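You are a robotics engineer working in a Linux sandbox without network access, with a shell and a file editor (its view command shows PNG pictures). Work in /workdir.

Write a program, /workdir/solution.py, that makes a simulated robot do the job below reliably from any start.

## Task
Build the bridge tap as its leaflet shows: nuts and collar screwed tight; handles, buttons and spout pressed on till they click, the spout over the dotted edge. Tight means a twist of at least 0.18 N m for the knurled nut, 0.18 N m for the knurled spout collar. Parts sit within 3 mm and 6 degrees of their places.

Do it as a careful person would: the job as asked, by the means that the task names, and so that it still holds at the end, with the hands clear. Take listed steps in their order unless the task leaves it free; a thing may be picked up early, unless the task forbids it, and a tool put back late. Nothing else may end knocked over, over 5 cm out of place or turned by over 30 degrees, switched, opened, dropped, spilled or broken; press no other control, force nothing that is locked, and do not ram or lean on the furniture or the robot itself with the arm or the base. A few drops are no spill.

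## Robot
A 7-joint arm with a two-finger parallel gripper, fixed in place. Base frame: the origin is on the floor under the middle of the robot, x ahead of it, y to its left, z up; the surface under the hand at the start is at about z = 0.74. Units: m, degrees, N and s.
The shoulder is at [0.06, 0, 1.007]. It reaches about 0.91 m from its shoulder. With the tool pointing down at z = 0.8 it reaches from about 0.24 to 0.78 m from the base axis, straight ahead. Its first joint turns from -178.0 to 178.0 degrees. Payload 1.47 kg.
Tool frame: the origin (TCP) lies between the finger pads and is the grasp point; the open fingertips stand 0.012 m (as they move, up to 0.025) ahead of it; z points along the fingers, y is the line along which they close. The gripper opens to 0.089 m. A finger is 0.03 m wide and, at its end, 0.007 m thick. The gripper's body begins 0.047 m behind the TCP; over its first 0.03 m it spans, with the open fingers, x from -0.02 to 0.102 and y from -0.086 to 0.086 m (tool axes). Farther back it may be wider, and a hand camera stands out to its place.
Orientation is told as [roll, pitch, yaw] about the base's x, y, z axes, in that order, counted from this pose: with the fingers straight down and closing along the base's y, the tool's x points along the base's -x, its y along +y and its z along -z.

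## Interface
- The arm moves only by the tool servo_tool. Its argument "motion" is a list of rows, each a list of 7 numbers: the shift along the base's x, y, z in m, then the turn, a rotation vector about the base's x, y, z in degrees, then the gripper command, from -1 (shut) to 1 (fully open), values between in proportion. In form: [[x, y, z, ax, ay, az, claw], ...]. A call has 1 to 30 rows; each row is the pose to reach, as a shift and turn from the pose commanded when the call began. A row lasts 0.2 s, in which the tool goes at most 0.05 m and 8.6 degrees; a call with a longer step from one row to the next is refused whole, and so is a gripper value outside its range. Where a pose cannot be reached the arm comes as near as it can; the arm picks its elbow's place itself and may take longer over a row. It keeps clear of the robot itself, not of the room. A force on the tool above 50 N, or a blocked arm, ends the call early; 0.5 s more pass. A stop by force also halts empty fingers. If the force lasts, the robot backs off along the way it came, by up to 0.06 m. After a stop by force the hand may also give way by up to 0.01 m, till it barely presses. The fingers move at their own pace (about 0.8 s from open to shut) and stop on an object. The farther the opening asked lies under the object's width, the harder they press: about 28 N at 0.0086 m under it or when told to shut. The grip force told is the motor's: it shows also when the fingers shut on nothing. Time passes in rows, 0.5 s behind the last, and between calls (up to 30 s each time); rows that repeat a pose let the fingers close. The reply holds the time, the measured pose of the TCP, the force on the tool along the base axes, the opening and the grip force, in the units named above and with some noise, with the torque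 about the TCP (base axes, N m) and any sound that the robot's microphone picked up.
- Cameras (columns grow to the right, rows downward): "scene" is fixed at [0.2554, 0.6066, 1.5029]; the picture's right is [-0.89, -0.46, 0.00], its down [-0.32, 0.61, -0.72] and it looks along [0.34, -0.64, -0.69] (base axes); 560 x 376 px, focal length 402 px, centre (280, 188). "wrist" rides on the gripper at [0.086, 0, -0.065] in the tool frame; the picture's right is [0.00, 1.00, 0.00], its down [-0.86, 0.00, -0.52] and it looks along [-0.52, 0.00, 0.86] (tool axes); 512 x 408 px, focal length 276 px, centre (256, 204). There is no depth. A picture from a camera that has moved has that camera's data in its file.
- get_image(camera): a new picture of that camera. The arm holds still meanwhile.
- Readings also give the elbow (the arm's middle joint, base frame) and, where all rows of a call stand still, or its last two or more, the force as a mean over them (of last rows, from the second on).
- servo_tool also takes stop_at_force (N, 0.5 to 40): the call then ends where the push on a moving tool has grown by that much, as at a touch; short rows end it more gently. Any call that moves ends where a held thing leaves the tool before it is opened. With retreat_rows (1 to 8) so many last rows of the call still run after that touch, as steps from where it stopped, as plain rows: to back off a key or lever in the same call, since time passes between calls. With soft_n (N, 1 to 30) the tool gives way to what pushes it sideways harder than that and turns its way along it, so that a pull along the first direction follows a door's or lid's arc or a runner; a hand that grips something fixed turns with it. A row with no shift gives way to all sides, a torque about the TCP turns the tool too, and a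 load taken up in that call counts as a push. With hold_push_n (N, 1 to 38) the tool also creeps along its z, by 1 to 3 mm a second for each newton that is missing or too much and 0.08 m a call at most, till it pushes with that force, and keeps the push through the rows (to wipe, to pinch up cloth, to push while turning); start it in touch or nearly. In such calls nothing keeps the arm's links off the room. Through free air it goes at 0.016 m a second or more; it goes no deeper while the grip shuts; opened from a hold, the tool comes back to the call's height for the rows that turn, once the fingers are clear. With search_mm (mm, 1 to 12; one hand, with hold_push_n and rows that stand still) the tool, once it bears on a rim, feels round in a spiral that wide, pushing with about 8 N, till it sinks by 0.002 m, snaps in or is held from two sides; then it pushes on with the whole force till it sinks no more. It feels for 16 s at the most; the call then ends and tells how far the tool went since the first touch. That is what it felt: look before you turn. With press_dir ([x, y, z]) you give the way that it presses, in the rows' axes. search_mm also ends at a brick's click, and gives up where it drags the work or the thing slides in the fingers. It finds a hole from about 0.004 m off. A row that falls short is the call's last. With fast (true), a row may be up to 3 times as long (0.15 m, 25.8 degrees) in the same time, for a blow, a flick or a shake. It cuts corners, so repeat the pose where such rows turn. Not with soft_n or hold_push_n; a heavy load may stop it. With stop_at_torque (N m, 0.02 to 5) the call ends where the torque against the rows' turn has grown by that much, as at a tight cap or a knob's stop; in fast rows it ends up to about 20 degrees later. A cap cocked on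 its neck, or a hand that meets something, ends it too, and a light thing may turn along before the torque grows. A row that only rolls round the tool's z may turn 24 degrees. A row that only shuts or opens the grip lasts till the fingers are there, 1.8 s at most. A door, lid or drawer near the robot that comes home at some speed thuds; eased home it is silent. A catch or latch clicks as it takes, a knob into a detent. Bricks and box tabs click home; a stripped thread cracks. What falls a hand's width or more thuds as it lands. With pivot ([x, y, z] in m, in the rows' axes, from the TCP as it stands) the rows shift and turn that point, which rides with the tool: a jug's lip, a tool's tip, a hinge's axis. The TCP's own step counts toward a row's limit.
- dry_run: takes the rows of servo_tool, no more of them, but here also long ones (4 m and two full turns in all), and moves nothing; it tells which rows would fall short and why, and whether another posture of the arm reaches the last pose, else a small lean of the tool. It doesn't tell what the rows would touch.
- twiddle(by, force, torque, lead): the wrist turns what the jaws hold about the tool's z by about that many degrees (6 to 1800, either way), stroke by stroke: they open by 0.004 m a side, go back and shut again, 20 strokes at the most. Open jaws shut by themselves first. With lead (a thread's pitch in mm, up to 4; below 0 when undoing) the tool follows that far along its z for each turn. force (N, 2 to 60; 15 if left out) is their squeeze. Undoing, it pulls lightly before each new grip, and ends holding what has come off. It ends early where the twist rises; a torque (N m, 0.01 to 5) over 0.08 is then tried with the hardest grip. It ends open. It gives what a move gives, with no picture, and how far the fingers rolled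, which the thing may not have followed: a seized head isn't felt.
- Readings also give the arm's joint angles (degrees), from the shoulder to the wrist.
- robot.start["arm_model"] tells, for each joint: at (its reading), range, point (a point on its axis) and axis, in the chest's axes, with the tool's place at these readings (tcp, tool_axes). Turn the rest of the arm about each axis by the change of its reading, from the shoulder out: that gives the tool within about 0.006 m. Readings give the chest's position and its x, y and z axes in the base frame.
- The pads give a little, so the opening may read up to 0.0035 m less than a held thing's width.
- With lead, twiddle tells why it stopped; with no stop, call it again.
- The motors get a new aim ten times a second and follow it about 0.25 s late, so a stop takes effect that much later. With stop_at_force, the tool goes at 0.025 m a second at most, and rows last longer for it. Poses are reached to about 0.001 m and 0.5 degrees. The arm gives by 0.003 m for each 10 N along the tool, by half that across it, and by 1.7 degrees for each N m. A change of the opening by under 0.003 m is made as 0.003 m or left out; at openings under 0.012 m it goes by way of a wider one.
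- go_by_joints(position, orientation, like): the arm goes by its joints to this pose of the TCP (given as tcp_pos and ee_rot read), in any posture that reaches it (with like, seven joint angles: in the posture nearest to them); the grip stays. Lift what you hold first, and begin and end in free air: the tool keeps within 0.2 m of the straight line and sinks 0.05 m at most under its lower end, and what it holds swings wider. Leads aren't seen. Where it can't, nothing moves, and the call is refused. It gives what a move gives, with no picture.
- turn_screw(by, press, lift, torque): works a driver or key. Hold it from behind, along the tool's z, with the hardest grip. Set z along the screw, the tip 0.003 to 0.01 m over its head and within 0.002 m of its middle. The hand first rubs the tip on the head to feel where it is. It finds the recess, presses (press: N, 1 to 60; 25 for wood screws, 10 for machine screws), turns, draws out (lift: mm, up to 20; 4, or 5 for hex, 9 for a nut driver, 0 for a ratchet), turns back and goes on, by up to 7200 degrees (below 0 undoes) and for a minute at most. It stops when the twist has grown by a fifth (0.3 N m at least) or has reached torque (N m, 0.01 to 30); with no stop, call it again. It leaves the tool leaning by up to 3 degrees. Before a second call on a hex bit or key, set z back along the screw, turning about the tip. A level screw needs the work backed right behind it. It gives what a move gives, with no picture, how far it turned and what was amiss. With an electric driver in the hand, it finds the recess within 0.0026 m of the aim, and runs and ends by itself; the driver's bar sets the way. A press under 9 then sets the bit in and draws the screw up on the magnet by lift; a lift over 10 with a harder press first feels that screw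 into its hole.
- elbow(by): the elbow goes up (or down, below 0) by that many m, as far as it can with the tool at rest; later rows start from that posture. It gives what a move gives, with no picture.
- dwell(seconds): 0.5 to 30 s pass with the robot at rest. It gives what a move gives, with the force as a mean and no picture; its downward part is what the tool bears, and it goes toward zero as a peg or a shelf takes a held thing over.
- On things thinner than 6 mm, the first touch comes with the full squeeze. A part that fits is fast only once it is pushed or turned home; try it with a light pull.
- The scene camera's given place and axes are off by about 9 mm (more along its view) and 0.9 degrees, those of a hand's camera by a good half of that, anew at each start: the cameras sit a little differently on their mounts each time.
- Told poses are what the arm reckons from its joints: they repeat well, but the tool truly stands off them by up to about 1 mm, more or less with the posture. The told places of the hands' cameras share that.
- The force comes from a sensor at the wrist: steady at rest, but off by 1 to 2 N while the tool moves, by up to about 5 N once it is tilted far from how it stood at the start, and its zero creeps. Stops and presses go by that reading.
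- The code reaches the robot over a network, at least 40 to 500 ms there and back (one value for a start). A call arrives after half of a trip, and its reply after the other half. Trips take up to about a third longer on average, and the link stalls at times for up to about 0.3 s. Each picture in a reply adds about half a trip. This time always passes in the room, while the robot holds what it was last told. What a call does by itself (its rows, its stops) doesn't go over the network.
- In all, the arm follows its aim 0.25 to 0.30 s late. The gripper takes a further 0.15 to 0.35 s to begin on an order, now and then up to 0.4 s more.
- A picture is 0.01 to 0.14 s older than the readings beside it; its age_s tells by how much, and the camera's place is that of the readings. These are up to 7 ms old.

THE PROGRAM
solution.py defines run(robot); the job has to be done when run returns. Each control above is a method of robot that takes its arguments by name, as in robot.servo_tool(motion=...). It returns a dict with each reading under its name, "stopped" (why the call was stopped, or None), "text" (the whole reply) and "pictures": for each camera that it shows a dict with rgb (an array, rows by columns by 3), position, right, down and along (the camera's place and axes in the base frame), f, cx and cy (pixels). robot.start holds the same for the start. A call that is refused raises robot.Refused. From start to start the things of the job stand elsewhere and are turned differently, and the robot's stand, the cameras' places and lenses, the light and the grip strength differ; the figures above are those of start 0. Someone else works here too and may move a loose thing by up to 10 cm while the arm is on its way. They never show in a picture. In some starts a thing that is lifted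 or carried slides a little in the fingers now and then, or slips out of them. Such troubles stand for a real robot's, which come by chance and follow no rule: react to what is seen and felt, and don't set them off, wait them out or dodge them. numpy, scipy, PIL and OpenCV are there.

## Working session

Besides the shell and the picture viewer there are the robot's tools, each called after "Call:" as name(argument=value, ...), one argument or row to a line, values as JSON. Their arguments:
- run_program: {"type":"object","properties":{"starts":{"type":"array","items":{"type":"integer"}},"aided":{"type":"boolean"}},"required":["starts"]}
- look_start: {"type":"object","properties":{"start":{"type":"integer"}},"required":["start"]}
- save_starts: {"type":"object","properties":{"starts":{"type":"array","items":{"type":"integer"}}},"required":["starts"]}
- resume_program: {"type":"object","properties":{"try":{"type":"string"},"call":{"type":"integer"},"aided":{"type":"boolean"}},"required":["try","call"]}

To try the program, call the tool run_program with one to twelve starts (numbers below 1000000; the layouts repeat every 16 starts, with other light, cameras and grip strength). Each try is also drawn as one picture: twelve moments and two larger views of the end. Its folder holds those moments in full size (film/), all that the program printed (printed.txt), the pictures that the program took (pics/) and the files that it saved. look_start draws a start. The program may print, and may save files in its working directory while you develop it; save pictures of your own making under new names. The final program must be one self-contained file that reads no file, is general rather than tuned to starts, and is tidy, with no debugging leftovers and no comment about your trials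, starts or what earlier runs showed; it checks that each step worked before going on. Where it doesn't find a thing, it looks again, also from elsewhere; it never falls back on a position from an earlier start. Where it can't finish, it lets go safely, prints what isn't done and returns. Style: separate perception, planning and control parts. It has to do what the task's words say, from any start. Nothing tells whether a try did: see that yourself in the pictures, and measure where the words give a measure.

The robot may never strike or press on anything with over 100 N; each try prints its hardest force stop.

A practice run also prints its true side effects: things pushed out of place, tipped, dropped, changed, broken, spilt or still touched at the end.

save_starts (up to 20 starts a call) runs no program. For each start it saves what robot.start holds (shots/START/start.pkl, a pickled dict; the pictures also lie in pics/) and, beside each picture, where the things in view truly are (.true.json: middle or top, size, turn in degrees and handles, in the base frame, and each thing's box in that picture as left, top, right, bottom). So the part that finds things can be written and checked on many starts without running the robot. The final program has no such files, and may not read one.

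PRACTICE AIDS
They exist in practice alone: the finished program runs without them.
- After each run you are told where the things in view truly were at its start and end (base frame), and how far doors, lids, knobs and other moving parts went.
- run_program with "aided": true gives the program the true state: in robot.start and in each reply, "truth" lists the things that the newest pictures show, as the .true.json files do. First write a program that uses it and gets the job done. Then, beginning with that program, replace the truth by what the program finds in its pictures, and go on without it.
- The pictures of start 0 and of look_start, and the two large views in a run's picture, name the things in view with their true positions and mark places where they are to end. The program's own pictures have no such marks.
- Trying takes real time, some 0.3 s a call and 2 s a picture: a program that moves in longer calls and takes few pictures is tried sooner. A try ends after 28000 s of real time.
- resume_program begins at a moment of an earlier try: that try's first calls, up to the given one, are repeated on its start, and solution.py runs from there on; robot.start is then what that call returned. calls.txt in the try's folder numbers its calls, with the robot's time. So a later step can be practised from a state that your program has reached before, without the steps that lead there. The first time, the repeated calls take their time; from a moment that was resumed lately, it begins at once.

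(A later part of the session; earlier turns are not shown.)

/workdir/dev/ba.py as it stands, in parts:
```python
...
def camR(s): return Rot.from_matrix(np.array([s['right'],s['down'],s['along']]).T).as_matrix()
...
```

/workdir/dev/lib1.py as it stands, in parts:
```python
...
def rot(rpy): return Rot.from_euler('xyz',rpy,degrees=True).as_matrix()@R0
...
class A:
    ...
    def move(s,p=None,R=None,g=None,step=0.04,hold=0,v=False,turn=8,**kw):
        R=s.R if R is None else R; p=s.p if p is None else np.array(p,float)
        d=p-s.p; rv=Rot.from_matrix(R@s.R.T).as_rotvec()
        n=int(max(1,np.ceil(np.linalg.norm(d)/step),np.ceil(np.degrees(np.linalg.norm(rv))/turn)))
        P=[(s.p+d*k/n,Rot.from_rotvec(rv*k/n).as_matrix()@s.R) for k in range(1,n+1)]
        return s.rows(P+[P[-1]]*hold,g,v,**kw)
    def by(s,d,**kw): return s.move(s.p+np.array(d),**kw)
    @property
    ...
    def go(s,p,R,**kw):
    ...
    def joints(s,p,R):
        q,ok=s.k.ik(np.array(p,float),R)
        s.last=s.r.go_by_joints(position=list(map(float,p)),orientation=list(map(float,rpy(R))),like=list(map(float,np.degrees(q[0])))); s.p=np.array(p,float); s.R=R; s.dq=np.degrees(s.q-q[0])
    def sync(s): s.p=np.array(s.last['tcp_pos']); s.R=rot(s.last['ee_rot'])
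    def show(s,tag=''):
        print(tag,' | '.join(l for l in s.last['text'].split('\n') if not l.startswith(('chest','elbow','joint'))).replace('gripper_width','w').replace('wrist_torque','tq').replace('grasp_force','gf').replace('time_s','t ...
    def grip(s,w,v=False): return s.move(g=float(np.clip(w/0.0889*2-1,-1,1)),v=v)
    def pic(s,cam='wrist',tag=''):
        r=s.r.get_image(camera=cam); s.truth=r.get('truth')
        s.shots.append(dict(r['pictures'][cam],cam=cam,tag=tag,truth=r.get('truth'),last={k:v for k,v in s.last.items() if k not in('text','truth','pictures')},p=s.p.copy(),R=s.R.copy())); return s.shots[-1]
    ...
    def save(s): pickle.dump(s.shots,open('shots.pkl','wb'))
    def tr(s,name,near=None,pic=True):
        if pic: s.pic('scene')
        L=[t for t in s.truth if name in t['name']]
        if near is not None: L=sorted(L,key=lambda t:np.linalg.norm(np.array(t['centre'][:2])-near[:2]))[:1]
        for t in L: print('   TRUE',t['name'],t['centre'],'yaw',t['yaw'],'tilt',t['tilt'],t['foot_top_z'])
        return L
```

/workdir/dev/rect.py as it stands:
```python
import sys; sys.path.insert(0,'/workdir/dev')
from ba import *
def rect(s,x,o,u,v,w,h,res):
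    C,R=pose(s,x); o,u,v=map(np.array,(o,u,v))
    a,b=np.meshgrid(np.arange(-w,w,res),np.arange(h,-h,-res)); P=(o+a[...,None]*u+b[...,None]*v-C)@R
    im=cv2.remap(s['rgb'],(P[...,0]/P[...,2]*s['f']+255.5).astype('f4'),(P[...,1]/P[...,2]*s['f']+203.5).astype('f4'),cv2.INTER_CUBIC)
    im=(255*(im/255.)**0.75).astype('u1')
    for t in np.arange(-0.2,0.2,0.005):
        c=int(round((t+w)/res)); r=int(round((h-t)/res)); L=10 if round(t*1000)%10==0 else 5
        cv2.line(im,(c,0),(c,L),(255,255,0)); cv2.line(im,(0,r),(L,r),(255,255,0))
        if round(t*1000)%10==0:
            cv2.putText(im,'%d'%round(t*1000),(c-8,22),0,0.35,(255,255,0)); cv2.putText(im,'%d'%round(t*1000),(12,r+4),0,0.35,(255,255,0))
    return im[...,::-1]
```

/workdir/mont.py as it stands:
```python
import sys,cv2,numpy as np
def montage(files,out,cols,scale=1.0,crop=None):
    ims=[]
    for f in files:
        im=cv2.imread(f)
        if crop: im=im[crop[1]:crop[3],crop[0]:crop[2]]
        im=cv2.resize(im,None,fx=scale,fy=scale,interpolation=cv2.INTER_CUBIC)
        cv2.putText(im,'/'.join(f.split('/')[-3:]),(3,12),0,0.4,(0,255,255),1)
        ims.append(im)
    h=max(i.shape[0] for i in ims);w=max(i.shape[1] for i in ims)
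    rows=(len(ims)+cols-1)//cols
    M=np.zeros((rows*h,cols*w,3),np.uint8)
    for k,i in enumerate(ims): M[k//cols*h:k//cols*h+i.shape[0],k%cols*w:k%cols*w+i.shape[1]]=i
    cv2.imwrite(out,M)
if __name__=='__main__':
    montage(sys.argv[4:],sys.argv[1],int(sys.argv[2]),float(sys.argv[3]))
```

View /workdir/v/a.png

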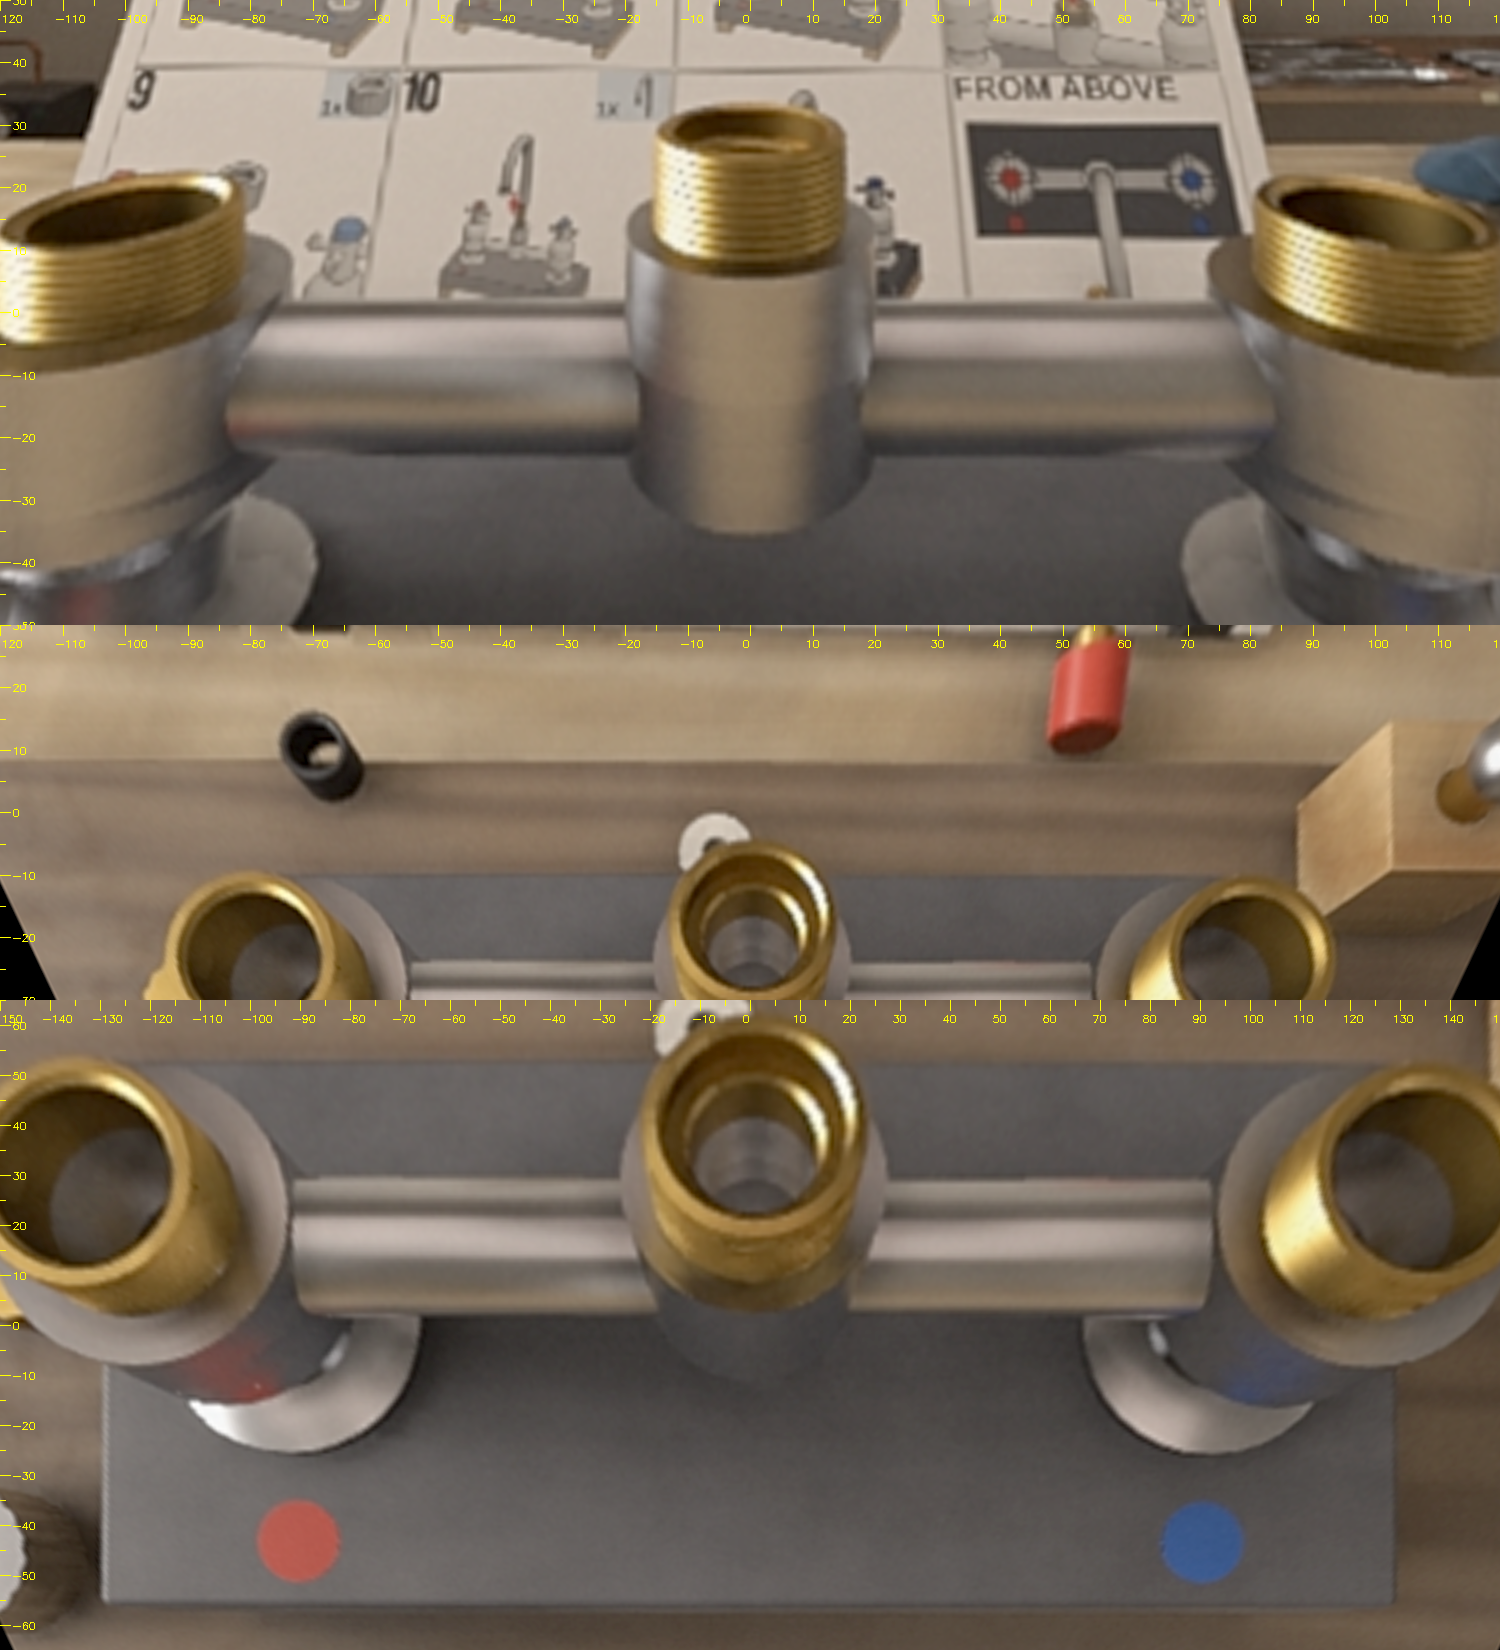

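```bash
cd /workdir; python3 - <<'E'
import sys; sys.path.insert(0,'/workdir/dev')
from rect import *
S=pickle.load(open('/workdir/runs/006_start0/shots.pkl','rb')); x=np.load('/workdir/v/x.npy')
S4=[s['pictures']['wrist'] for s in pickle.load(open('/workdir/runs/004_start0/shots.pkl','rb'))]
r=0.00015;w=0.034
side=lambda s,p:rect(s,x,p,[0,-1,0],[0,0,1],w,w,r)
top=lambda s,p:rect(s,x,p,[0,-1,0],[1,0,0],w,w,r)
ims=[side(S4[18],[0.645,0.215,0.752]),side(S4[17],[0.563,0.274,0.752]),top(S[-2],[0.589,0.36,0.752]),top(S4[12],[0.645,0.215,0.78]),
top(S4[8],[0.598,0.135,0.773]),top(S4[8],[0.549,0.146,0.762]),top(S4[8],[0.674,0.127,0.765]),top(S4[10],[0.545,0.048,0.779]),
side(S4[9],[0.545,0.048,0.752]),top(S4[4],[0.76,0.092,0.764]),side(S4[18],[0.674,0.127,0.752]),side(S4[20],[0.728,-0.26,0.79])]
cv2.imwrite('/workdir/v/a.png',np.vstack([np.hstack(ims[i:i+4]) for i in (0,4,8)]))
E
```

```text
(no output)
```

View /workdir/v/a.png

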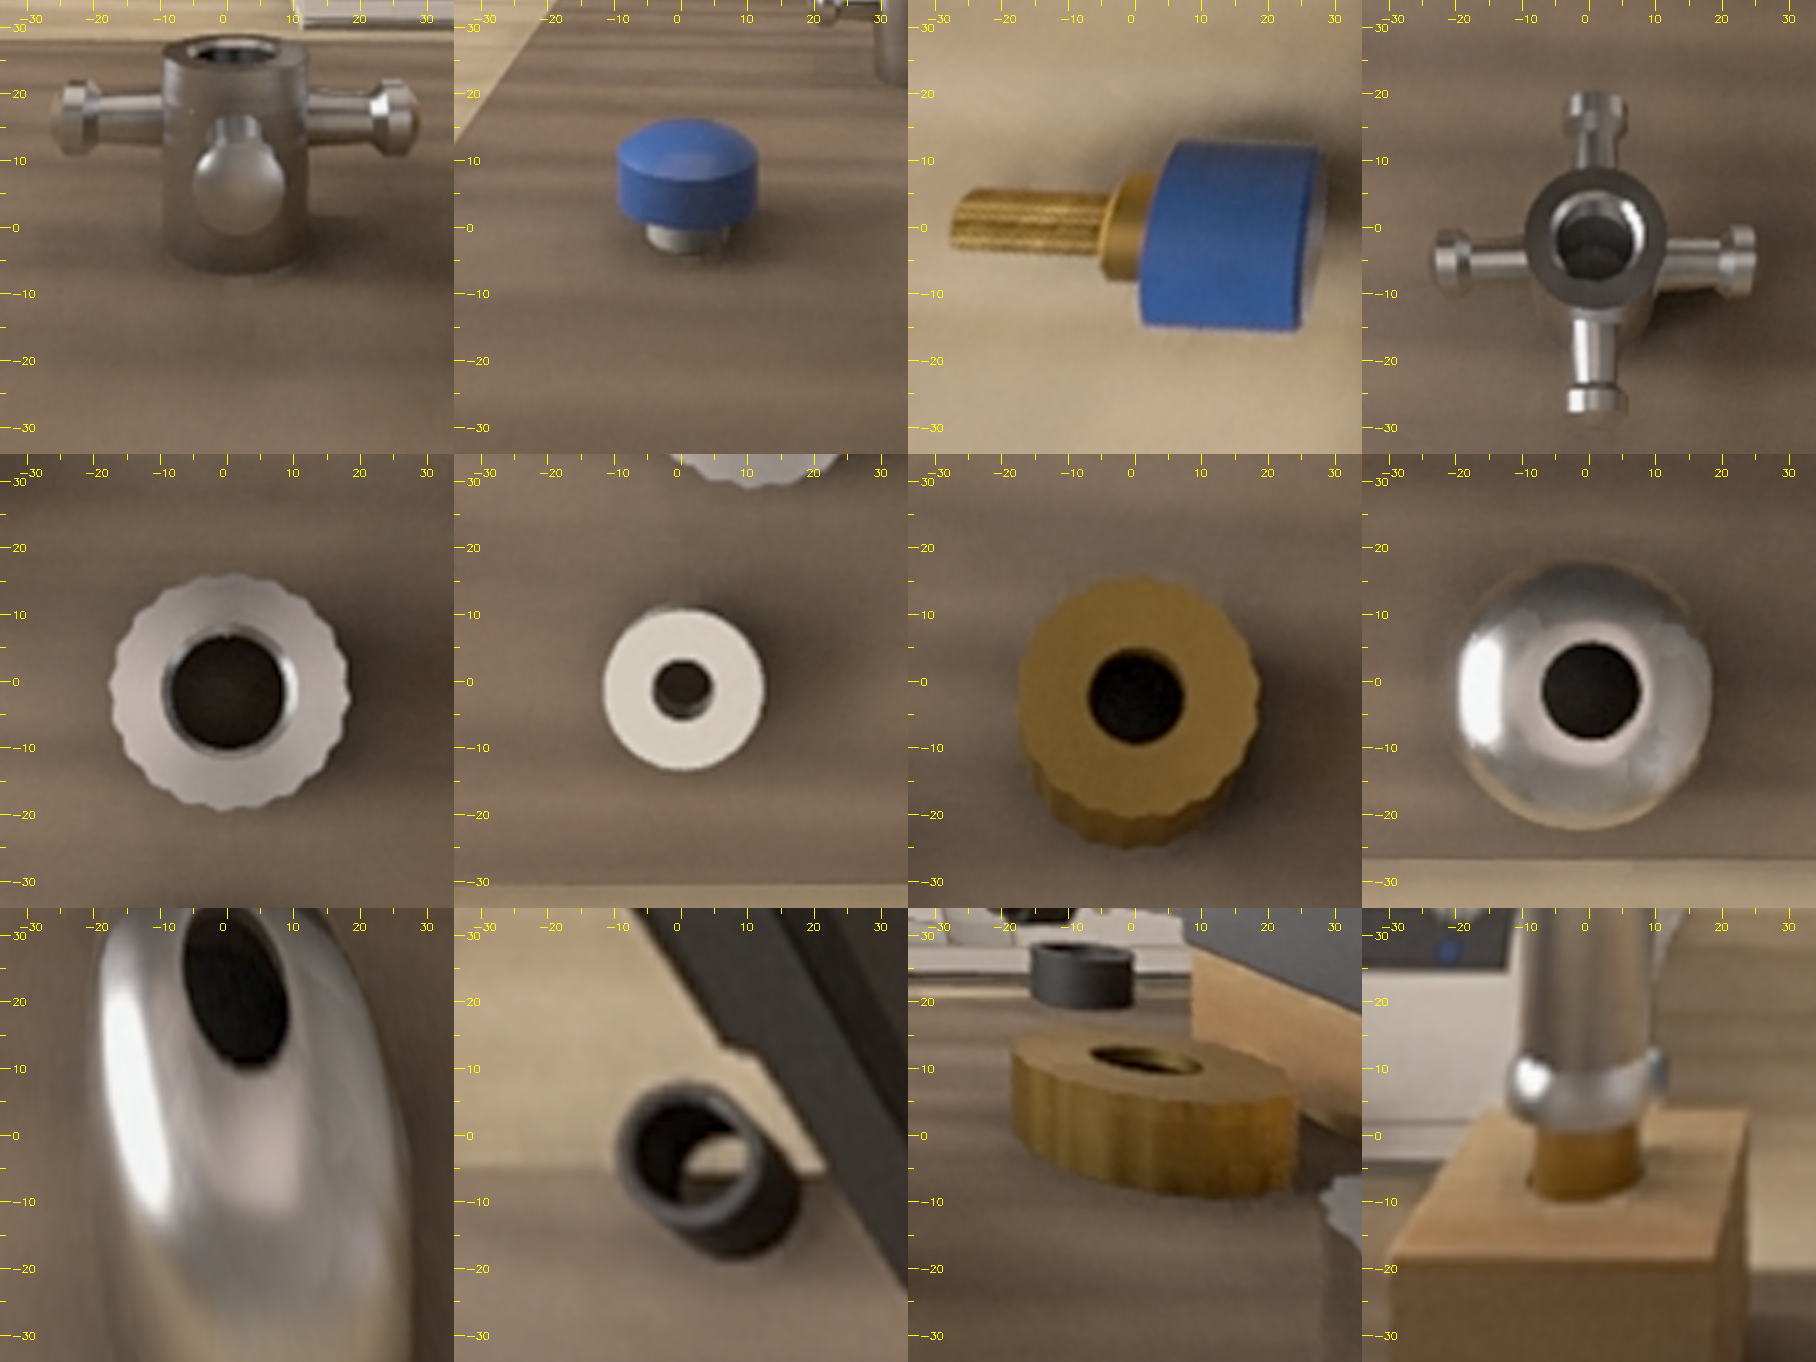

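```bash
cd /workdir; cat > dev/exp.py <<'E'
from lib1 import *
def tip(w): return 0.0591+0.055*np.sqrt(1-((w/2-0.009)/0.055)**2)+0.061-0.15
H=1.02
def pick(a,xy,zt,w,yaw=90,dbl=True):
    x,y=xy[:2]; z=zt+tip(w)
    if a.p[2]<H: a.move([a.p[0],a.p[1],H])
    r=np.hypot(x-.06,y); k=min(1,0.6/r)
    a.go([.06+(x-.06)*k,y*k,H],rot([0,0,yaw+90*dbl])); a.grip(w+0.012); a.move([x,y,0.86]); a.move([x,y,z],step=0.02,hold=1)
    if dbl:
        a.grip(0); a.grip(w+0.012); a.by([0,0,.04]); a.move(R=rot([0,0,yaw]),turn=20);a.move([x,y,z],step=0.02,hold=1)
    a.grip(0,v=True); a.move([x,y,0.86],step=0.02); a.move([.06+(x-.06)*k,y*k,H])
def over(a,xy,z,yaw=90):
    a.go([xy[0],xy[1],H],rot([0,0,yaw])); a.move([xy[0],xy[1],z],step=0.03,hold=2)
E
cat > solution.py <<'E'
import sys; sys.path.insert(0,'/workdir/dev')
from exp import *
def run(robot):
    a=A(robot)
    a.by([0,0,0.08]); a.joints([0.5,-0.05,1.15],rot([0,0,90]))
    RED,BLUE=np.array([.64,.04]),np.array([.64,-.14])
    for g in (0.0889,0.04,0.0):
        a.grip(g); a.go([0.45,0.0,0.78],rot([0,0,90])); a.by([0,0,-0.035],step=0.002,stop_at_force=3); a.by([0,0,.03]); a.pic(tag='fing')
    for src,dst in (([0.597,0.212],RED),([0.597,-0.222],BLUE)):
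        print('seat'); pick(a,src,.752+.0045,.024); over(a,dst,.868+.0045+.025+.005); a.pic(tag='seat')
        a.by([0,0,-.012],step=0.002,stop_at_force=3,v=True); a.pic(tag='seat')
        a.move(hold=2,hold_push_n=6,search_mm=4,v=True)
        a.grip(.034,v=True); a.by([0,0,.03]); a.pic(tag='seat'); a.tr('seat',dst,False)
    for src,dst in (([0.579,-0.286],RED),([0.519,0.242],BLUE)):
        print('cart'); pick(a,src,.752+.034,.008); over(a,dst,.868+.034+.025+.005); a.pic(tag='cart')
        a.by([0,0,-.04],step=0.003,stop_at_force=3,v=True); a.pic(tag='cart')
        a.move(hold=2,hold_push_n=10,search_mm=4,v=True)
        a.grip(.03,v=True); a.by([0,0,.04]); a.pic(tag='cart'); a.tr('cart',dst,False); a.tr('seat',dst,False)
    for src,dst in (([0.533,-0.032],RED),):
        print('nut'); pick(a,src,.752+.002,.036); over(a,dst,.868+.035+.027); a.pic(tag='nut')
        a.by([0,0,-.045],step=0.003,stop_at_force=3,v=True); a.pic(tag='nut');a.tr('nut',dst,False)
        a.move(hold=2,hold_push_n=6,search_mm=3,v=True); a.tr('nut',dst)
        a.last=robot.twiddle(by=360,force=20,lead=1.5); a.sync(); print(a.last['text']); a.tr('nut',dst)
    a.save()
E
```

```text
(no output)
```

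Call:
run_program(
  starts=[2],
  aided=true,
)

```text
start 2: the program ran to its end; ended at 297 s after 127 calls; force stops 0; side effects: none; picture: runs/007_start2/film.png
truly, at the start (base frame, m): valve seat middle [0.597, 0.212, 0.757], turned -136.0 degrees; red tap cartridge middle [0.579, -0.286, 0.779], turned 89.0 degrees; valve shroud middle [0.624, 0.13, 0.765], turned -162.0 degrees; valve seat middle [0.597, -0.222, 0.757], turned 11.0 degrees; blue tap cartridge middle [0.519, 0.242, 0.779], turned -178.0 degrees; valve shroud middle [0.734, -0.059, 0.765], turned -180.0 degrees; spout bush middle [0.788, 0.125, 0.746], turned -120.0 degrees; knurled nut middle [0.566, 0.305, 0.758], turned -5.0 degrees; cross handle middle [0.646, 0.279, 0.766], turned 145.0 degrees; red index button middle [0.524, -0.34, 0.76], turned -29.0 degrees; knurled nut middle [0.533, -0.032, 0.758], turned 142.0 degrees; cross handle middle [0.645, -0.315, 0.766], turned -90.0 degrees; blue index button middle [0.518, 0.107, 0.76], turned -29.0 degrees; knurled spout collar middle [0.528, 0.177, 0.762], turned 130.0 degrees; swan neck spout middle [0.728, -0.315, 0.863], turned 0.0 degrees; tap body middle [0.64, -0.05, 0.814], turned -90.0 degrees
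truly, at the end (base frame, m): red tap cartridge middle [0.64, 0.04, 0.877], turned 88.0 degrees; valve shroud middle [0.624, 0.13, 0.765], turned -162.0 degrees; blue tap cartridge middle [0.639, -0.14, 0.884], turned 176.0 degrees; valve shroud middle [0.734, -0.059, 0.765], turned -180.0 degrees; spout bush middle [0.788, 0.125, 0.746], turned -120.0 degrees; knurled nut middle [0.566, 0.305, 0.758], turned -5.0 degrees; cross handle middle [0.646, 0.279, 0.766], turned 145.0 degrees; red index button middle [0.524, -0.34, 0.76], turned -29.0 degrees; knurled nut middle [0.64, 0.04, 0.869], turned 138.0 degrees; cross handle middle [0.645, -0.315, 0.766], turned -90.0 degrees; blue index button middle [0.518, 0.107, 0.76], turned -29.0 degrees; knurled spout collar middle [0.528, 0.177, 0.762], turned 130.0 degrees; swan neck spout middle [0.728, -0.315, 0.863], turned 0.0 degrees; tap body middle [0.64, -0.05, 0.814], turned -90.0 degrees; tap kit board middle [0.64, -0.05, 0.808], turned -90.0 degrees; tap leaflet middle [0.928, 0.035, 0.873], turned -87.0 degrees
 tilt 0 [0.834, 0.844]
cart
 t: 195.6 | p: [0.5204, 0.2327, 0.8075] | r: [-0.1, 1.0, 89.3] | force: [0.2, -0.1, 0.7] | mean force: [0.14, -0.13, 0.75] | tq: [0.0, 0.05, 0.0] | w: 0.0082 | gf: 27.8
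 t: 205.7 | p: [0.6406, -0.1505, 0.9178] | r: [0.0, 1.0, 89.3] | force: [-0.4, -0.4, 0.7] | tq: [0.01, 0.09, 0.0] | w: 0.0082 | gf: 28.3 | stopped in row 6: the force on the tool changed by as much as was asked; the commanded pose now lies on the row's line, as far along as the tool got
 t: 213.2 | p: [0.6389, -0.1515, 0.9129] | r: [-0.4, 0.0, 89.5] | force: [0.2, -0.4, 1.0] | mean force: [-0.08, -0.41, 7.78] | tq: [-0.02, 0.08, 0.0] | w: 0.0082 | gf: 28.2 | the tool went since the first touch: [-0.0019, -0.0011, -0.0052] | stopped in row 3: it sank and bears again, or is held from two sides; the commanded pose is now the measured one
 t: 214.5 | p: [0.6388, -0.1515, 0.9129] | r: [-0.4, 0.0, 89.5] | force: [0.3, 0.2, 0.2] | mean force: [0.37, -0.11, 0.43] | tq: [-0.02, 0.05, 0.0] | w: 0.0296 | gf: 0.1
   TRUE blue tap cartridge [0.639, -0.14, 0.884] yaw 176.0 tilt 1 [0.857, 0.911]
   TRUE valve seat [0.641, -0.141, 0.845] yaw 29.0 tilt 90 [0.829, 0.86]
nut
 t: 237.4 | p: [0.5333, -0.0324, 0.7781] | r: [0.0, 0.0, 90.1] | force: [0.6, 0.4, 0.8] | mean force: [0.42, 0.38, 0.71] | tq: [-0.05, 0.09, 0.0] | w: 0.0364 | gf: 27.9
 t: 248.5 | p: [0.6403, 0.0394, 0.8926] | r: [0.0, 0.0, 90.1] | force: [0.7, -0.3, 1.1] | tq: [0.0, 0.08, 0.0] | w: 0.0364 | gf: 27.8 | stopped in row 15: the force on the tool changed by as much as was asked; the commanded pose now lies on the row's line, as far along as the tool got
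   TRUE knurled nut [0.64, 0.04, 0.873] yaw 142.0 tilt 0 [0.866, 0.88]
 t: 266.1 | p: [0.6386, 0.0389, 0.8894] | r: [0.0, 0.3, 90.4] | force: [-0.6, 0.2, 8.5] | mean force: [0.42, -0.55, 5.67] | tq: [-0.04, -0.04, -0.01] | w: 0.036 | gf: 26.2 | the tool went since the first touch: [-0.0017, -0.0006, -0.0033]
   TRUE knurled nut [0.639, 0.04, 0.87] yaw 137.0 tilt 1 [0.863, 0.877]
time_s: 296.3
tcp_pos: [0.6399, 0.0395, 0.8884]
ee_rot: [0.7, -0.2, 90.0]
force: [0.2, 0.1, 0.1]
mean force: [0.03, -0.02, 0.13]
wrist_torque: [0.0, 0.03, 0.0]
gripper_width: 0.0544
grasp_force: 0.0
joint angles: [21.3, 27.4, -21.1, 95.1, 11.3, 60.2, 86.6]
elbow: [0.233, 0.0471, 1.2441]
chest position: [0.0, -0.0002, 1.007]
chest axes: [[1.0, 0.0, 0.0], [0.0, 1.0, 0.0], [0.0, 0.0, 1.0]]
fingers rolled: 360.0
strokes: 4
   TRUE knurled nut [0.64, 0.04, 0.869] yaw 138.0 tilt 1 [0.862, 0.876]
```

```bash
cd /workdir; d=$(ls -d runs/* | tail -1); echo $d; cat $d/printed.txt | cut -c1-420; python3 mont.py v/a.png 5 0.72 $(ls $d/pics/*wrist.png | tail -n +2)
```

```text
runs/007_start2
 t: 11.6 | p: [0.4503, -0.0001, 0.7528] | r: [0.1, 0.0, 89.9] | force: [0.1, -0.4, 0.6] | tq: [0.06, 0.04, 0.0] | w: 0.0887 | gf: 0.1 | stopped in row 16: the force on the tool changed by as much as was asked; the commanded pose now lies on the row's line, as far along as the tool got
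 t: 18.4 | p: [0.4501, -0.0001, 0.7645] | r: [0.1, 0.0, 89.9] | force: [-0.1, 0.0, 1.1] | tq: [0.0, 0.04, 0.0] | w: 0.0405 | gf: 0.1 | stopped in row 10: the force on the tool changed by as much as was asked; the commanded pose now lies on the row's line, as far along as the tool got
 t: 25.0 | p: [0.4501, -0.0001, 0.7645] | r: [0.0, -0.1, 90.4] | force: [0.2, -0.2, 0.8] | tq: [0.04, 0.06, 0.0] | w: 0.0 | gf: 20.3 | stopped in row 10: the force on the tool changed by as much as was asked; the commanded pose now lies on the row's line, as far along as the tool got
seat
 t: 45.5 | p: [0.5963, 0.2125, 0.7815] | r: [-0.2, 0.4, 89.8] | force: [0.3, -0.3, 0.6] | mean force: [0.48, -0.13, 0.46] | tq: [0.05, 0.06, 0.01] | w: 0.0235 | gf: 28.2
 t: 55.4 | p: [0.64, 0.0399, 0.8913] | r: [-0.3, -0.1, 89.7] | force: [0.1, -0.3, 0.8] | tq: [0.01, -0.01, -0.01] | w: 0.0235 | gf: 28.2 | stopped in row 7: the force on the tool changed by as much as was asked; the commanded pose now lies on the row's line, as far along as the tool got
 t: 73.0 | p: [0.6388, 0.0391, 0.89] | r: [-1.3, -0.9, 88.5] | force: [2.8, -3.9, 5.3] | mean force: [0.43, -0.33, 5.94] | tq: [-0.13, 0.02, 0.02] | w: 0.0235 | gf: 27.7 | the tool went since the first touch: [-0.0011, -0.0007, 0.0003]
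 t: 74.7 | p: [0.6387, 0.0391, 0.8898] | r: [-1.3, -0.9, 88.5] | force: [0.3, -0.1, 0.3] | mean force: [0.62, -0.18, 0.49] | tq: [0.01, 0.05, 0.0] | w: 0.0337 | gf: 0.1
   TRUE valve seat [0.639, 0.04, 0.839] yaw -141.0 tilt 0 [0.834, 0.844]
seat
 t: 96.5 | p: [0.5948, -0.2179, 0.7776] | r: [0.5, -0.2, 90.0] | force: [0.1, -0.2, 1.3] | mean force: [0.12, -0.26, 0.78] | tq: [0.02, -0.05, 0.0] | w: 0.0228 | gf: 27.8
 t: 105.9 | p: [0.6383, -0.1359, 0.8896] | r: [0.4, -0.2, 90.1] | force: [0.2, -0.1, 0.3] | tq: [0.02, 0.02, -0.01] | w: 0.0228 | gf: 27.7 | stopped in row 7: the force on the tool changed by as much as was asked; the commanded pose now lies on the row's line, as far along as the tool got
 t: 123.5 | p: [0.6377, -0.1357, 0.8895] | r: [-0.2, -0.5, 88.8] | force: [1.3, 3.8, 6.5] | mean force: [-0.13, -0.08, 6.3] | tq: [-0.02, -0.05, 0.04] | w: 0.0221 | gf: 28.0 | the tool went since the first touch: [-0.0007, 0.0004, -0.0001]
 t: 125.7 | p: [0.6376, -0.1357, 0.8894] | r: [-0.2, -0.5, 88.8] | force: [0.1, 0.1, 0.4] | mean force: [0.42, 0.21, 0.69] | tq: [-0.02, 0.02, -0.01] | w: 0.034 | gf: 0.1
   TRUE valve seat [0.64, -0.139, 0.863] yaw 29.0 tilt 64 [0.849, 0.878]
cart
 t: 145.4 | p: [0.5771, -0.2881, 0.8083] | r: [0.5, 0.1, 90.5] | force: [0.1, -0.1, 0.7] | mean force: [0.16, -0.01, 0.62] | tq: [0.04, 0.01, 0.0] | w: 0.0082 | gf: 28.1
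 t: 155.3 | p: [0.6389, 0.0384, 0.9197] | r: [0.5, 0.1, 90.5] | force: [0.7, 1.2, 0.7] | tq: [0.04, -0.03, 0.0] | w: 0.0082 | gf: 28.1 | stopped in row 6: the force on the tool changed by as much as was asked; the commanded pose now lies on the row's line, as far along as the tool got
 t: 172.9 | p: [0.6413, 0.0383, 0.9101] | r: [1.1, -0.9, 92.1] | force: [-3.7, 10.2, 7.0] | mean force: [-0.26, 0.66, 8.02] | tq: [0.33, 0.18, 0.0] | w: 0.0082 | gf: 28.1 | the tool went since the first touch: [0.002, -0.0001, -0.0086]
 t: 174.8 | p: [0.6412, 0.0381, 0.9101] | r: [1.1, -0.9, 92.1] | force: [-0.2, 0.1, 0.8] | mean force: [-0.05, 0.14, 0.75] | tq: [-0.02, -0.04, 0.0] | w: 0.0296 | gf: 0.1
   TRUE red tap cartridge [0.641, 0.039, 0.881] yaw 90.0 tilt 3 [0.853, 0.908]
   TRUE valve seat [0.639, 0.04, 0.839] yaw -141.0 tilt 0 [0.834, 0.844]
cart
 t: 195.6 | p: [0.5204, 0.2327, 0.8075] | r: [-0.1, 1.0, 89.3] | force: [0.2, -0.1, 0.7] | mean force: [0.14, -0.13, 0.75] | tq: [0.0, 0.05, 0.0] | w: 0.0082 | gf: 27.8
 t: 205.7 | p: [0.6406, -0.1505, 0.9178] | r: [0.0, 1.0, 89.3] | force: [-0.4, -0.4, 0.7] | tq: [0.01, 0.09, 0.0] | w: 0.0082 | gf: 28.3 | stopped in row 6: the force on the tool changed by as much as was asked; the commanded pose now lies on the row's line, as far along as the tool got
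 t: 213.2 | p: [0.6389, -0.1515, 0.9129] | r: [-0.4, 0.0, 89.5] | force: [0.2, -0.4, 1.0] | mean force: [-0.08, -0.41, 7.78] | tq: [-0.02, 0.08, 0.0] | w: 0.0082 | gf: 28.2 | the tool went since the first touch: [-0.0019, -0.0011, -0.0052] | stopped in row 3: it sank and bears again, or is held from two sides; the commanded pose is now the measured one
 t: 214.5 | p: [0.6388, -0.1515, 0.9129] | r: [-0.4, 0.0, 89.5] | force: [0.3, 0.2, 0.2] | mean force: [0.37, -0.11, 0.43] | tq: [-0.02, 0.05, 0.0] | w: 0.0296 | gf: 0.1
   TRUE blue tap cartridge [0.639, -0.14, 0.884] yaw 176.0 tilt 1 [0.857, 0.911]
   TRUE valve seat [0.641, -0.141, 0.845] yaw 29.0 tilt 90 [0.829, 0.86]
nut
 t: 237.4 | p: [0.5333, -0.0324, 0.7781] | r: [0.0, 0.0, 90.1] | force: [0.6, 0.4, 0.8] | mean force: [0.42, 0.38, 0.71] | tq: [-0.05, 0.09, 0.0] | w: 0.0364 | gf: 27.9
 t: 248.5 | p: [0.6403, 0.0394, 0.8926] | r: [0.0, 0.0, 90.1] | force: [0.7, -0.3, 1.1] | tq: [0.0, 0.08, 0.0] | w: 0.0364 | gf: 27.8 | stopped in row 15: the force on the tool changed by as much as was asked; the commanded pose now lies on the row's line, as far along as the tool got
   TRUE knurled nut [0.64, 0.04, 0.873] yaw 142.0 tilt 0 [0.866, 0.88]
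 t: 266.1 | p: [0.6386, 0.0389, 0.8894] | r: [0.0, 0.3, 90.4] | force: [-0.6, 0.2, 8.5] | mean force: [0.42, -0.55, 5.67] | tq: [-0.04, -0.04, -0.01] | w: 0.036 | gf: 26.2 | the tool went since the first touch: [-0.0017, -0.0006, -0.0033]
   TRUE knurled nut [0.639, 0.04, 0.87] yaw 137.0 tilt 1 [0.863, 0.877]
time_s: 296.3
tcp_pos: [0.6399, 0.0395, 0.8884]
ee_rot: [0.7, -0.2, 90.0]
force: [0.2, 0.1, 0.1]
mean force: [0.03, -0.02, 0.13]
wrist_torque: [0.0, 0.03, 0.0]
gripper_width: 0.0544
grasp_force: 0.0
joint angles: [21.3, 27.4, -21.1, 95.1, 11.3, 60.2, 86.6]
elbow: [0.233, 0.0471, 1.2441]
chest position: [0.0, -0.0002, 1.007]
chest axes: [[1.0, 0.0, 0.0], [0.0, 1.0, 0.0], [0.0, 0.0, 1.0]]
fingers rolled: 360.0
strokes: 4
   TRUE knurled nut [0.64, 0.04, 0.869] yaw 138.0 tilt 1 [0.862, 0.876]
```

View /workdir/v/a.png

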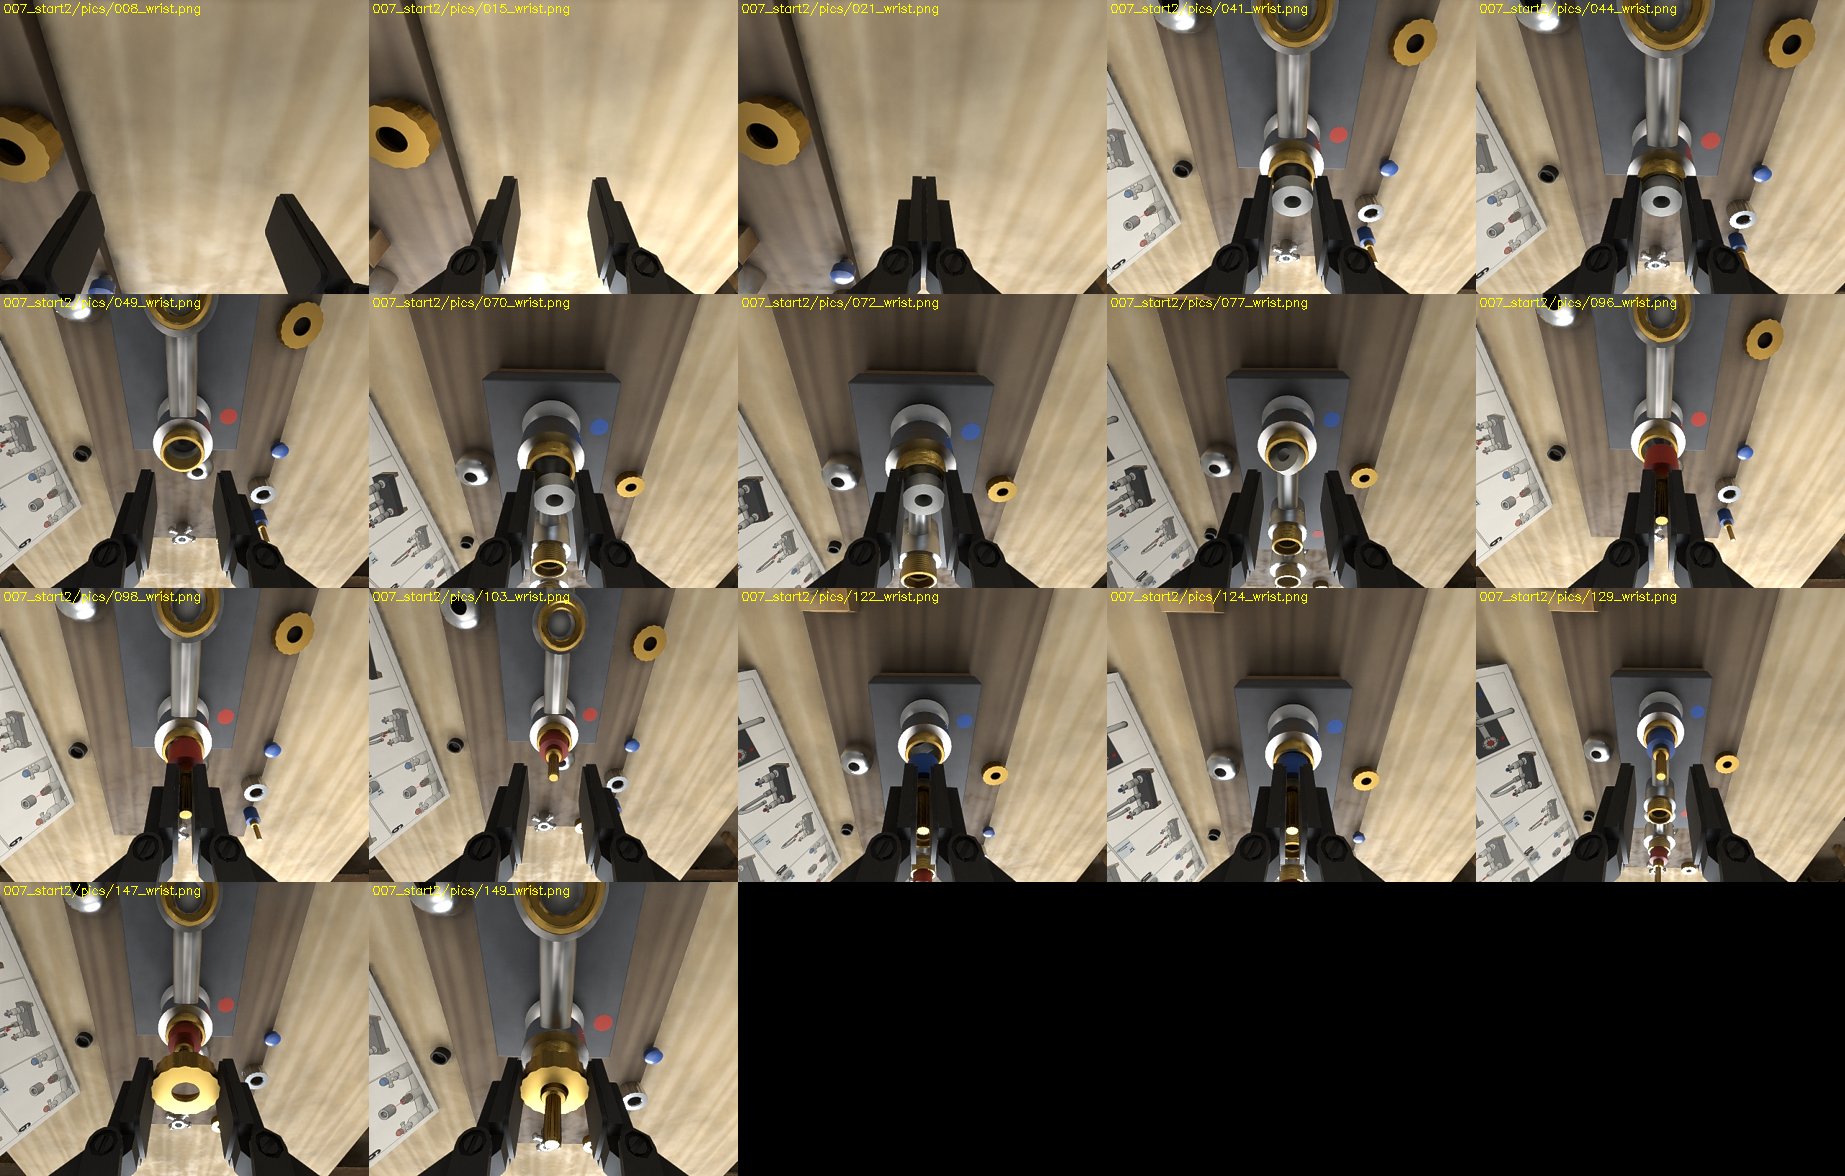

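```bash
cd /workdir; python3 - <<'E'
import sys; sys.path.insert(0,'/workdir/dev')
from ba import *
S=pickle.load(open('/workdir/runs/006_start0/shots.pkl','rb'))
o=np.array([np.r_[s['R'].T@(np.array(s['position'])-s['p'])*1000,Rot.from_matrix(s['R'].T@camR(s)).as_euler('zyx',degrees=True)] for s in S])
print(o.mean(0),o.std(0)); print(o[:10])
E
python3 - <<'E'
import re
s=open('/workdir/dev/lib1.py').read()
s=s.replace("""    def by(s,d,**kw)""","""    def fix(s):
        P=[];R=[]
        for i in range(5):
            s.move(hold=1); P.append(s.last['tcp_pos']); R.append(rot(s.last['ee_rot']))
        s.p=np.mean(P[1:],0); s.R=Rot.from_matrix(R[1:]).mean().as_matrix(); s.P=np.array(P)
    def by(s,d,**kw)""")
s=s.replace(".replace('ee_rot','r'))",".replace('ee_rot','r').replace('the force on the tool changed by as much as was asked; the commanded pose now lies on the row\\'s line, as far along as the tool got','TOUCH').replace('the tool went since the first touch','went'))")
open('/workdir/dev/lib1.py','w').write(s)
s=open('/workdir/dev/exp.py').read()
s=s.replace("    r=np.hypot","    a.fix()\n    r=np.hypot")
open('/workdir/dev/exp.py','w').write(s)
E
cat > solution.py <<'E'
import sys; sys.path.insert(0,'/workdir/dev')
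from exp import *
def run(robot):
    sys.stdout=open('log.txt','w',buffering=1)
    a=A(robot)
    a.by([0,0,0.08]); a.joints([0.5,-0.05,1.15],rot([0,0,90]))
    a.fix(); print(a.P); 
    for i in range(3): print(a.pic()['position'], a.shots[-1]['along'])
    RED,BLUE=np.array([.64,.04]),np.array([.64,-.14])
    for src,dst in (([0.597,0.212],RED),([0.597,-0.222],BLUE)):
        print('seat'); pick(a,src,.752+.0045,.024); over(a,dst,.866+.0045+.025+.003)
        a.by([0,0,-.012],step=0.001,stop_at_force=2,v=True); a.by([0,0,.001])
        a.grip(.034); a.by([0,0,.03]); a.tr('seat',dst)
    for src,dst in (([0.579,-0.286],RED),([0.519,0.242],BLUE)):
        print('cart'); pick(a,src,.752+.034,.008); over(a,dst,.866+.034+.025+.005)
        a.by([0,0,-.04],step=0.002,stop_at_force=3,v=True); a.tr('cart',dst)
        a.move(hold=5,hold_push_n=15,v=True); a.tr('cart',dst)
        a.grip(.03); a.by([0,0,.04]); a.tr('cart',dst)
    for src,dst in (([0.533,-0.032],RED),([0.566,0.305],BLUE)):
        print('nut'); pick(a,src,.752+.002,.036); over(a,dst,.868+.035+.027)
        a.by([0,0,-.06],step=0.002,stop_at_force=3,v=True);a.tr('nut',dst)
        for i in range(5):
            a.last=robot.twiddle(by=450,force=20,lead=1.5,torque=0.25); a.sync(); a.show(); a.tr('nut',dst); a.tr('cart',dst,False)
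            if a.last['stopped']: break
        a.by([0,0,.05])
    a.save()
E
```

```text
[ 86.3109   0.0695 -64.4916  90.0634 -31.1822   0.0641] [0.3362 0.3721 0.3042 0.1383 0.1725 0.1515]
[[ 85.6125   1.2139 -63.88    90.3066 -31.3784   0.2114]
 [ 85.51    -0.4    -64.98    90.2358 -30.871    0.2064]
 [ 86.3223  -0.5844 -64.68    90.0908 -31.0318  -0.15  ]
 [ 86.1795  -0.7682 -64.78    89.9921 -31.0929  -0.1689]
 [ 86.31    -0.5    -64.08    89.9684 -31.3725  -0.2537]
 [ 86.3259   0.2218 -64.28    90.1933 -31.3849   0.1312]
 [ 86.21     0.6    -64.18    90.1635 -31.3929   0.2401]
 [ 86.3439   0.1    -64.4669  90.2451 -31.4246   0.0318]
 [ 86.3256   0.1    -65.1375  90.0332 -31.1023  -0.0761]
 [ 86.8894   0.5    -65.0117  90.1702 -31.0472   0.3169]]
```

Call:
run_program(
  starts=[2],
  aided=true,
)

```text
start 2: the program ran to its end; ended at 606 s after 179 calls; force stops 0; side effects: none; picture: runs/008_start2/film.png
truly, at the start (base frame, m): valve seat middle [0.597, 0.212, 0.757], turned -136.0 degrees; red tap cartridge middle [0.579, -0.286, 0.779], turned 89.0 degrees; valve shroud middle [0.624, 0.13, 0.765], turned -162.0 degrees; valve seat middle [0.597, -0.222, 0.757], turned 11.0 degrees; blue tap cartridge middle [0.519, 0.242, 0.779], turned -178.0 degrees; valve shroud middle [0.734, -0.059, 0.765], turned -180.0 degrees; spout bush middle [0.788, 0.125, 0.746], turned -120.0 degrees; knurled nut middle [0.566, 0.305, 0.758], turned -5.0 degrees; cross handle middle [0.646, 0.279, 0.766], turned 145.0 degrees; red index button middle [0.524, -0.34, 0.76], turned -29.0 degrees; knurled nut middle [0.533, -0.032, 0.758], turned 142.0 degrees; cross handle middle [0.645, -0.315, 0.766], turned -90.0 degrees; blue index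 button middle [0.518, 0.107, 0.76], turned -29.0 degrees; knurled spout collar middle [0.528, 0.177, 0.762], turned 130.0 degrees; swan neck spout middle [0.728, -0.315, 0.863], turned 0.0 degrees; tap body middle [0.64, -0.05, 0.814], turned -90.0 degrees
truly, at the end (base frame, m): red tap cartridge middle [0.641, 0.04, 0.884], turned 88.0 degrees; valve shroud middle [0.624, 0.13, 0.765], turned -162.0 degrees; blue tap cartridge middle [0.641, -0.14, 0.884], turned -178.0 degrees; valve shroud middle [0.734, -0.059, 0.765], turned -180.0 degrees; spout bush middle [0.788, 0.125, 0.746], turned -120.0 degrees; knurled nut middle [0.64, -0.14, 0.876], turned -106.0 degrees; cross handle middle [0.646, 0.279, 0.766], turned 145.0 degrees; red index button middle [0.524, -0.34, 0.76], turned -29.0 degrees; knurled nut middle [0.641, 0.039, 0.876], turned 45.0 degrees; cross handle middle [0.645, -0.315, 0.766], turned -90.0 degrees; blue index button middle [0.518, 0.107, 0.76], turned -29.0 degrees; knurled spout collar middle [0.528, 0.177, 0.762], turned 130.0 degrees; swan neck spout middle [0.728, -0.315, 0.863], turned 0.0 degrees; tap body middle [0.64, -0.05, 0.814], turned -90.0 degrees; tap kit board middle [0.64, -0.05, 0.808], turned -90.0 degrees; tap leaflet middle [0.928, 0.035, 0.873], turned -87.0 degrees
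```

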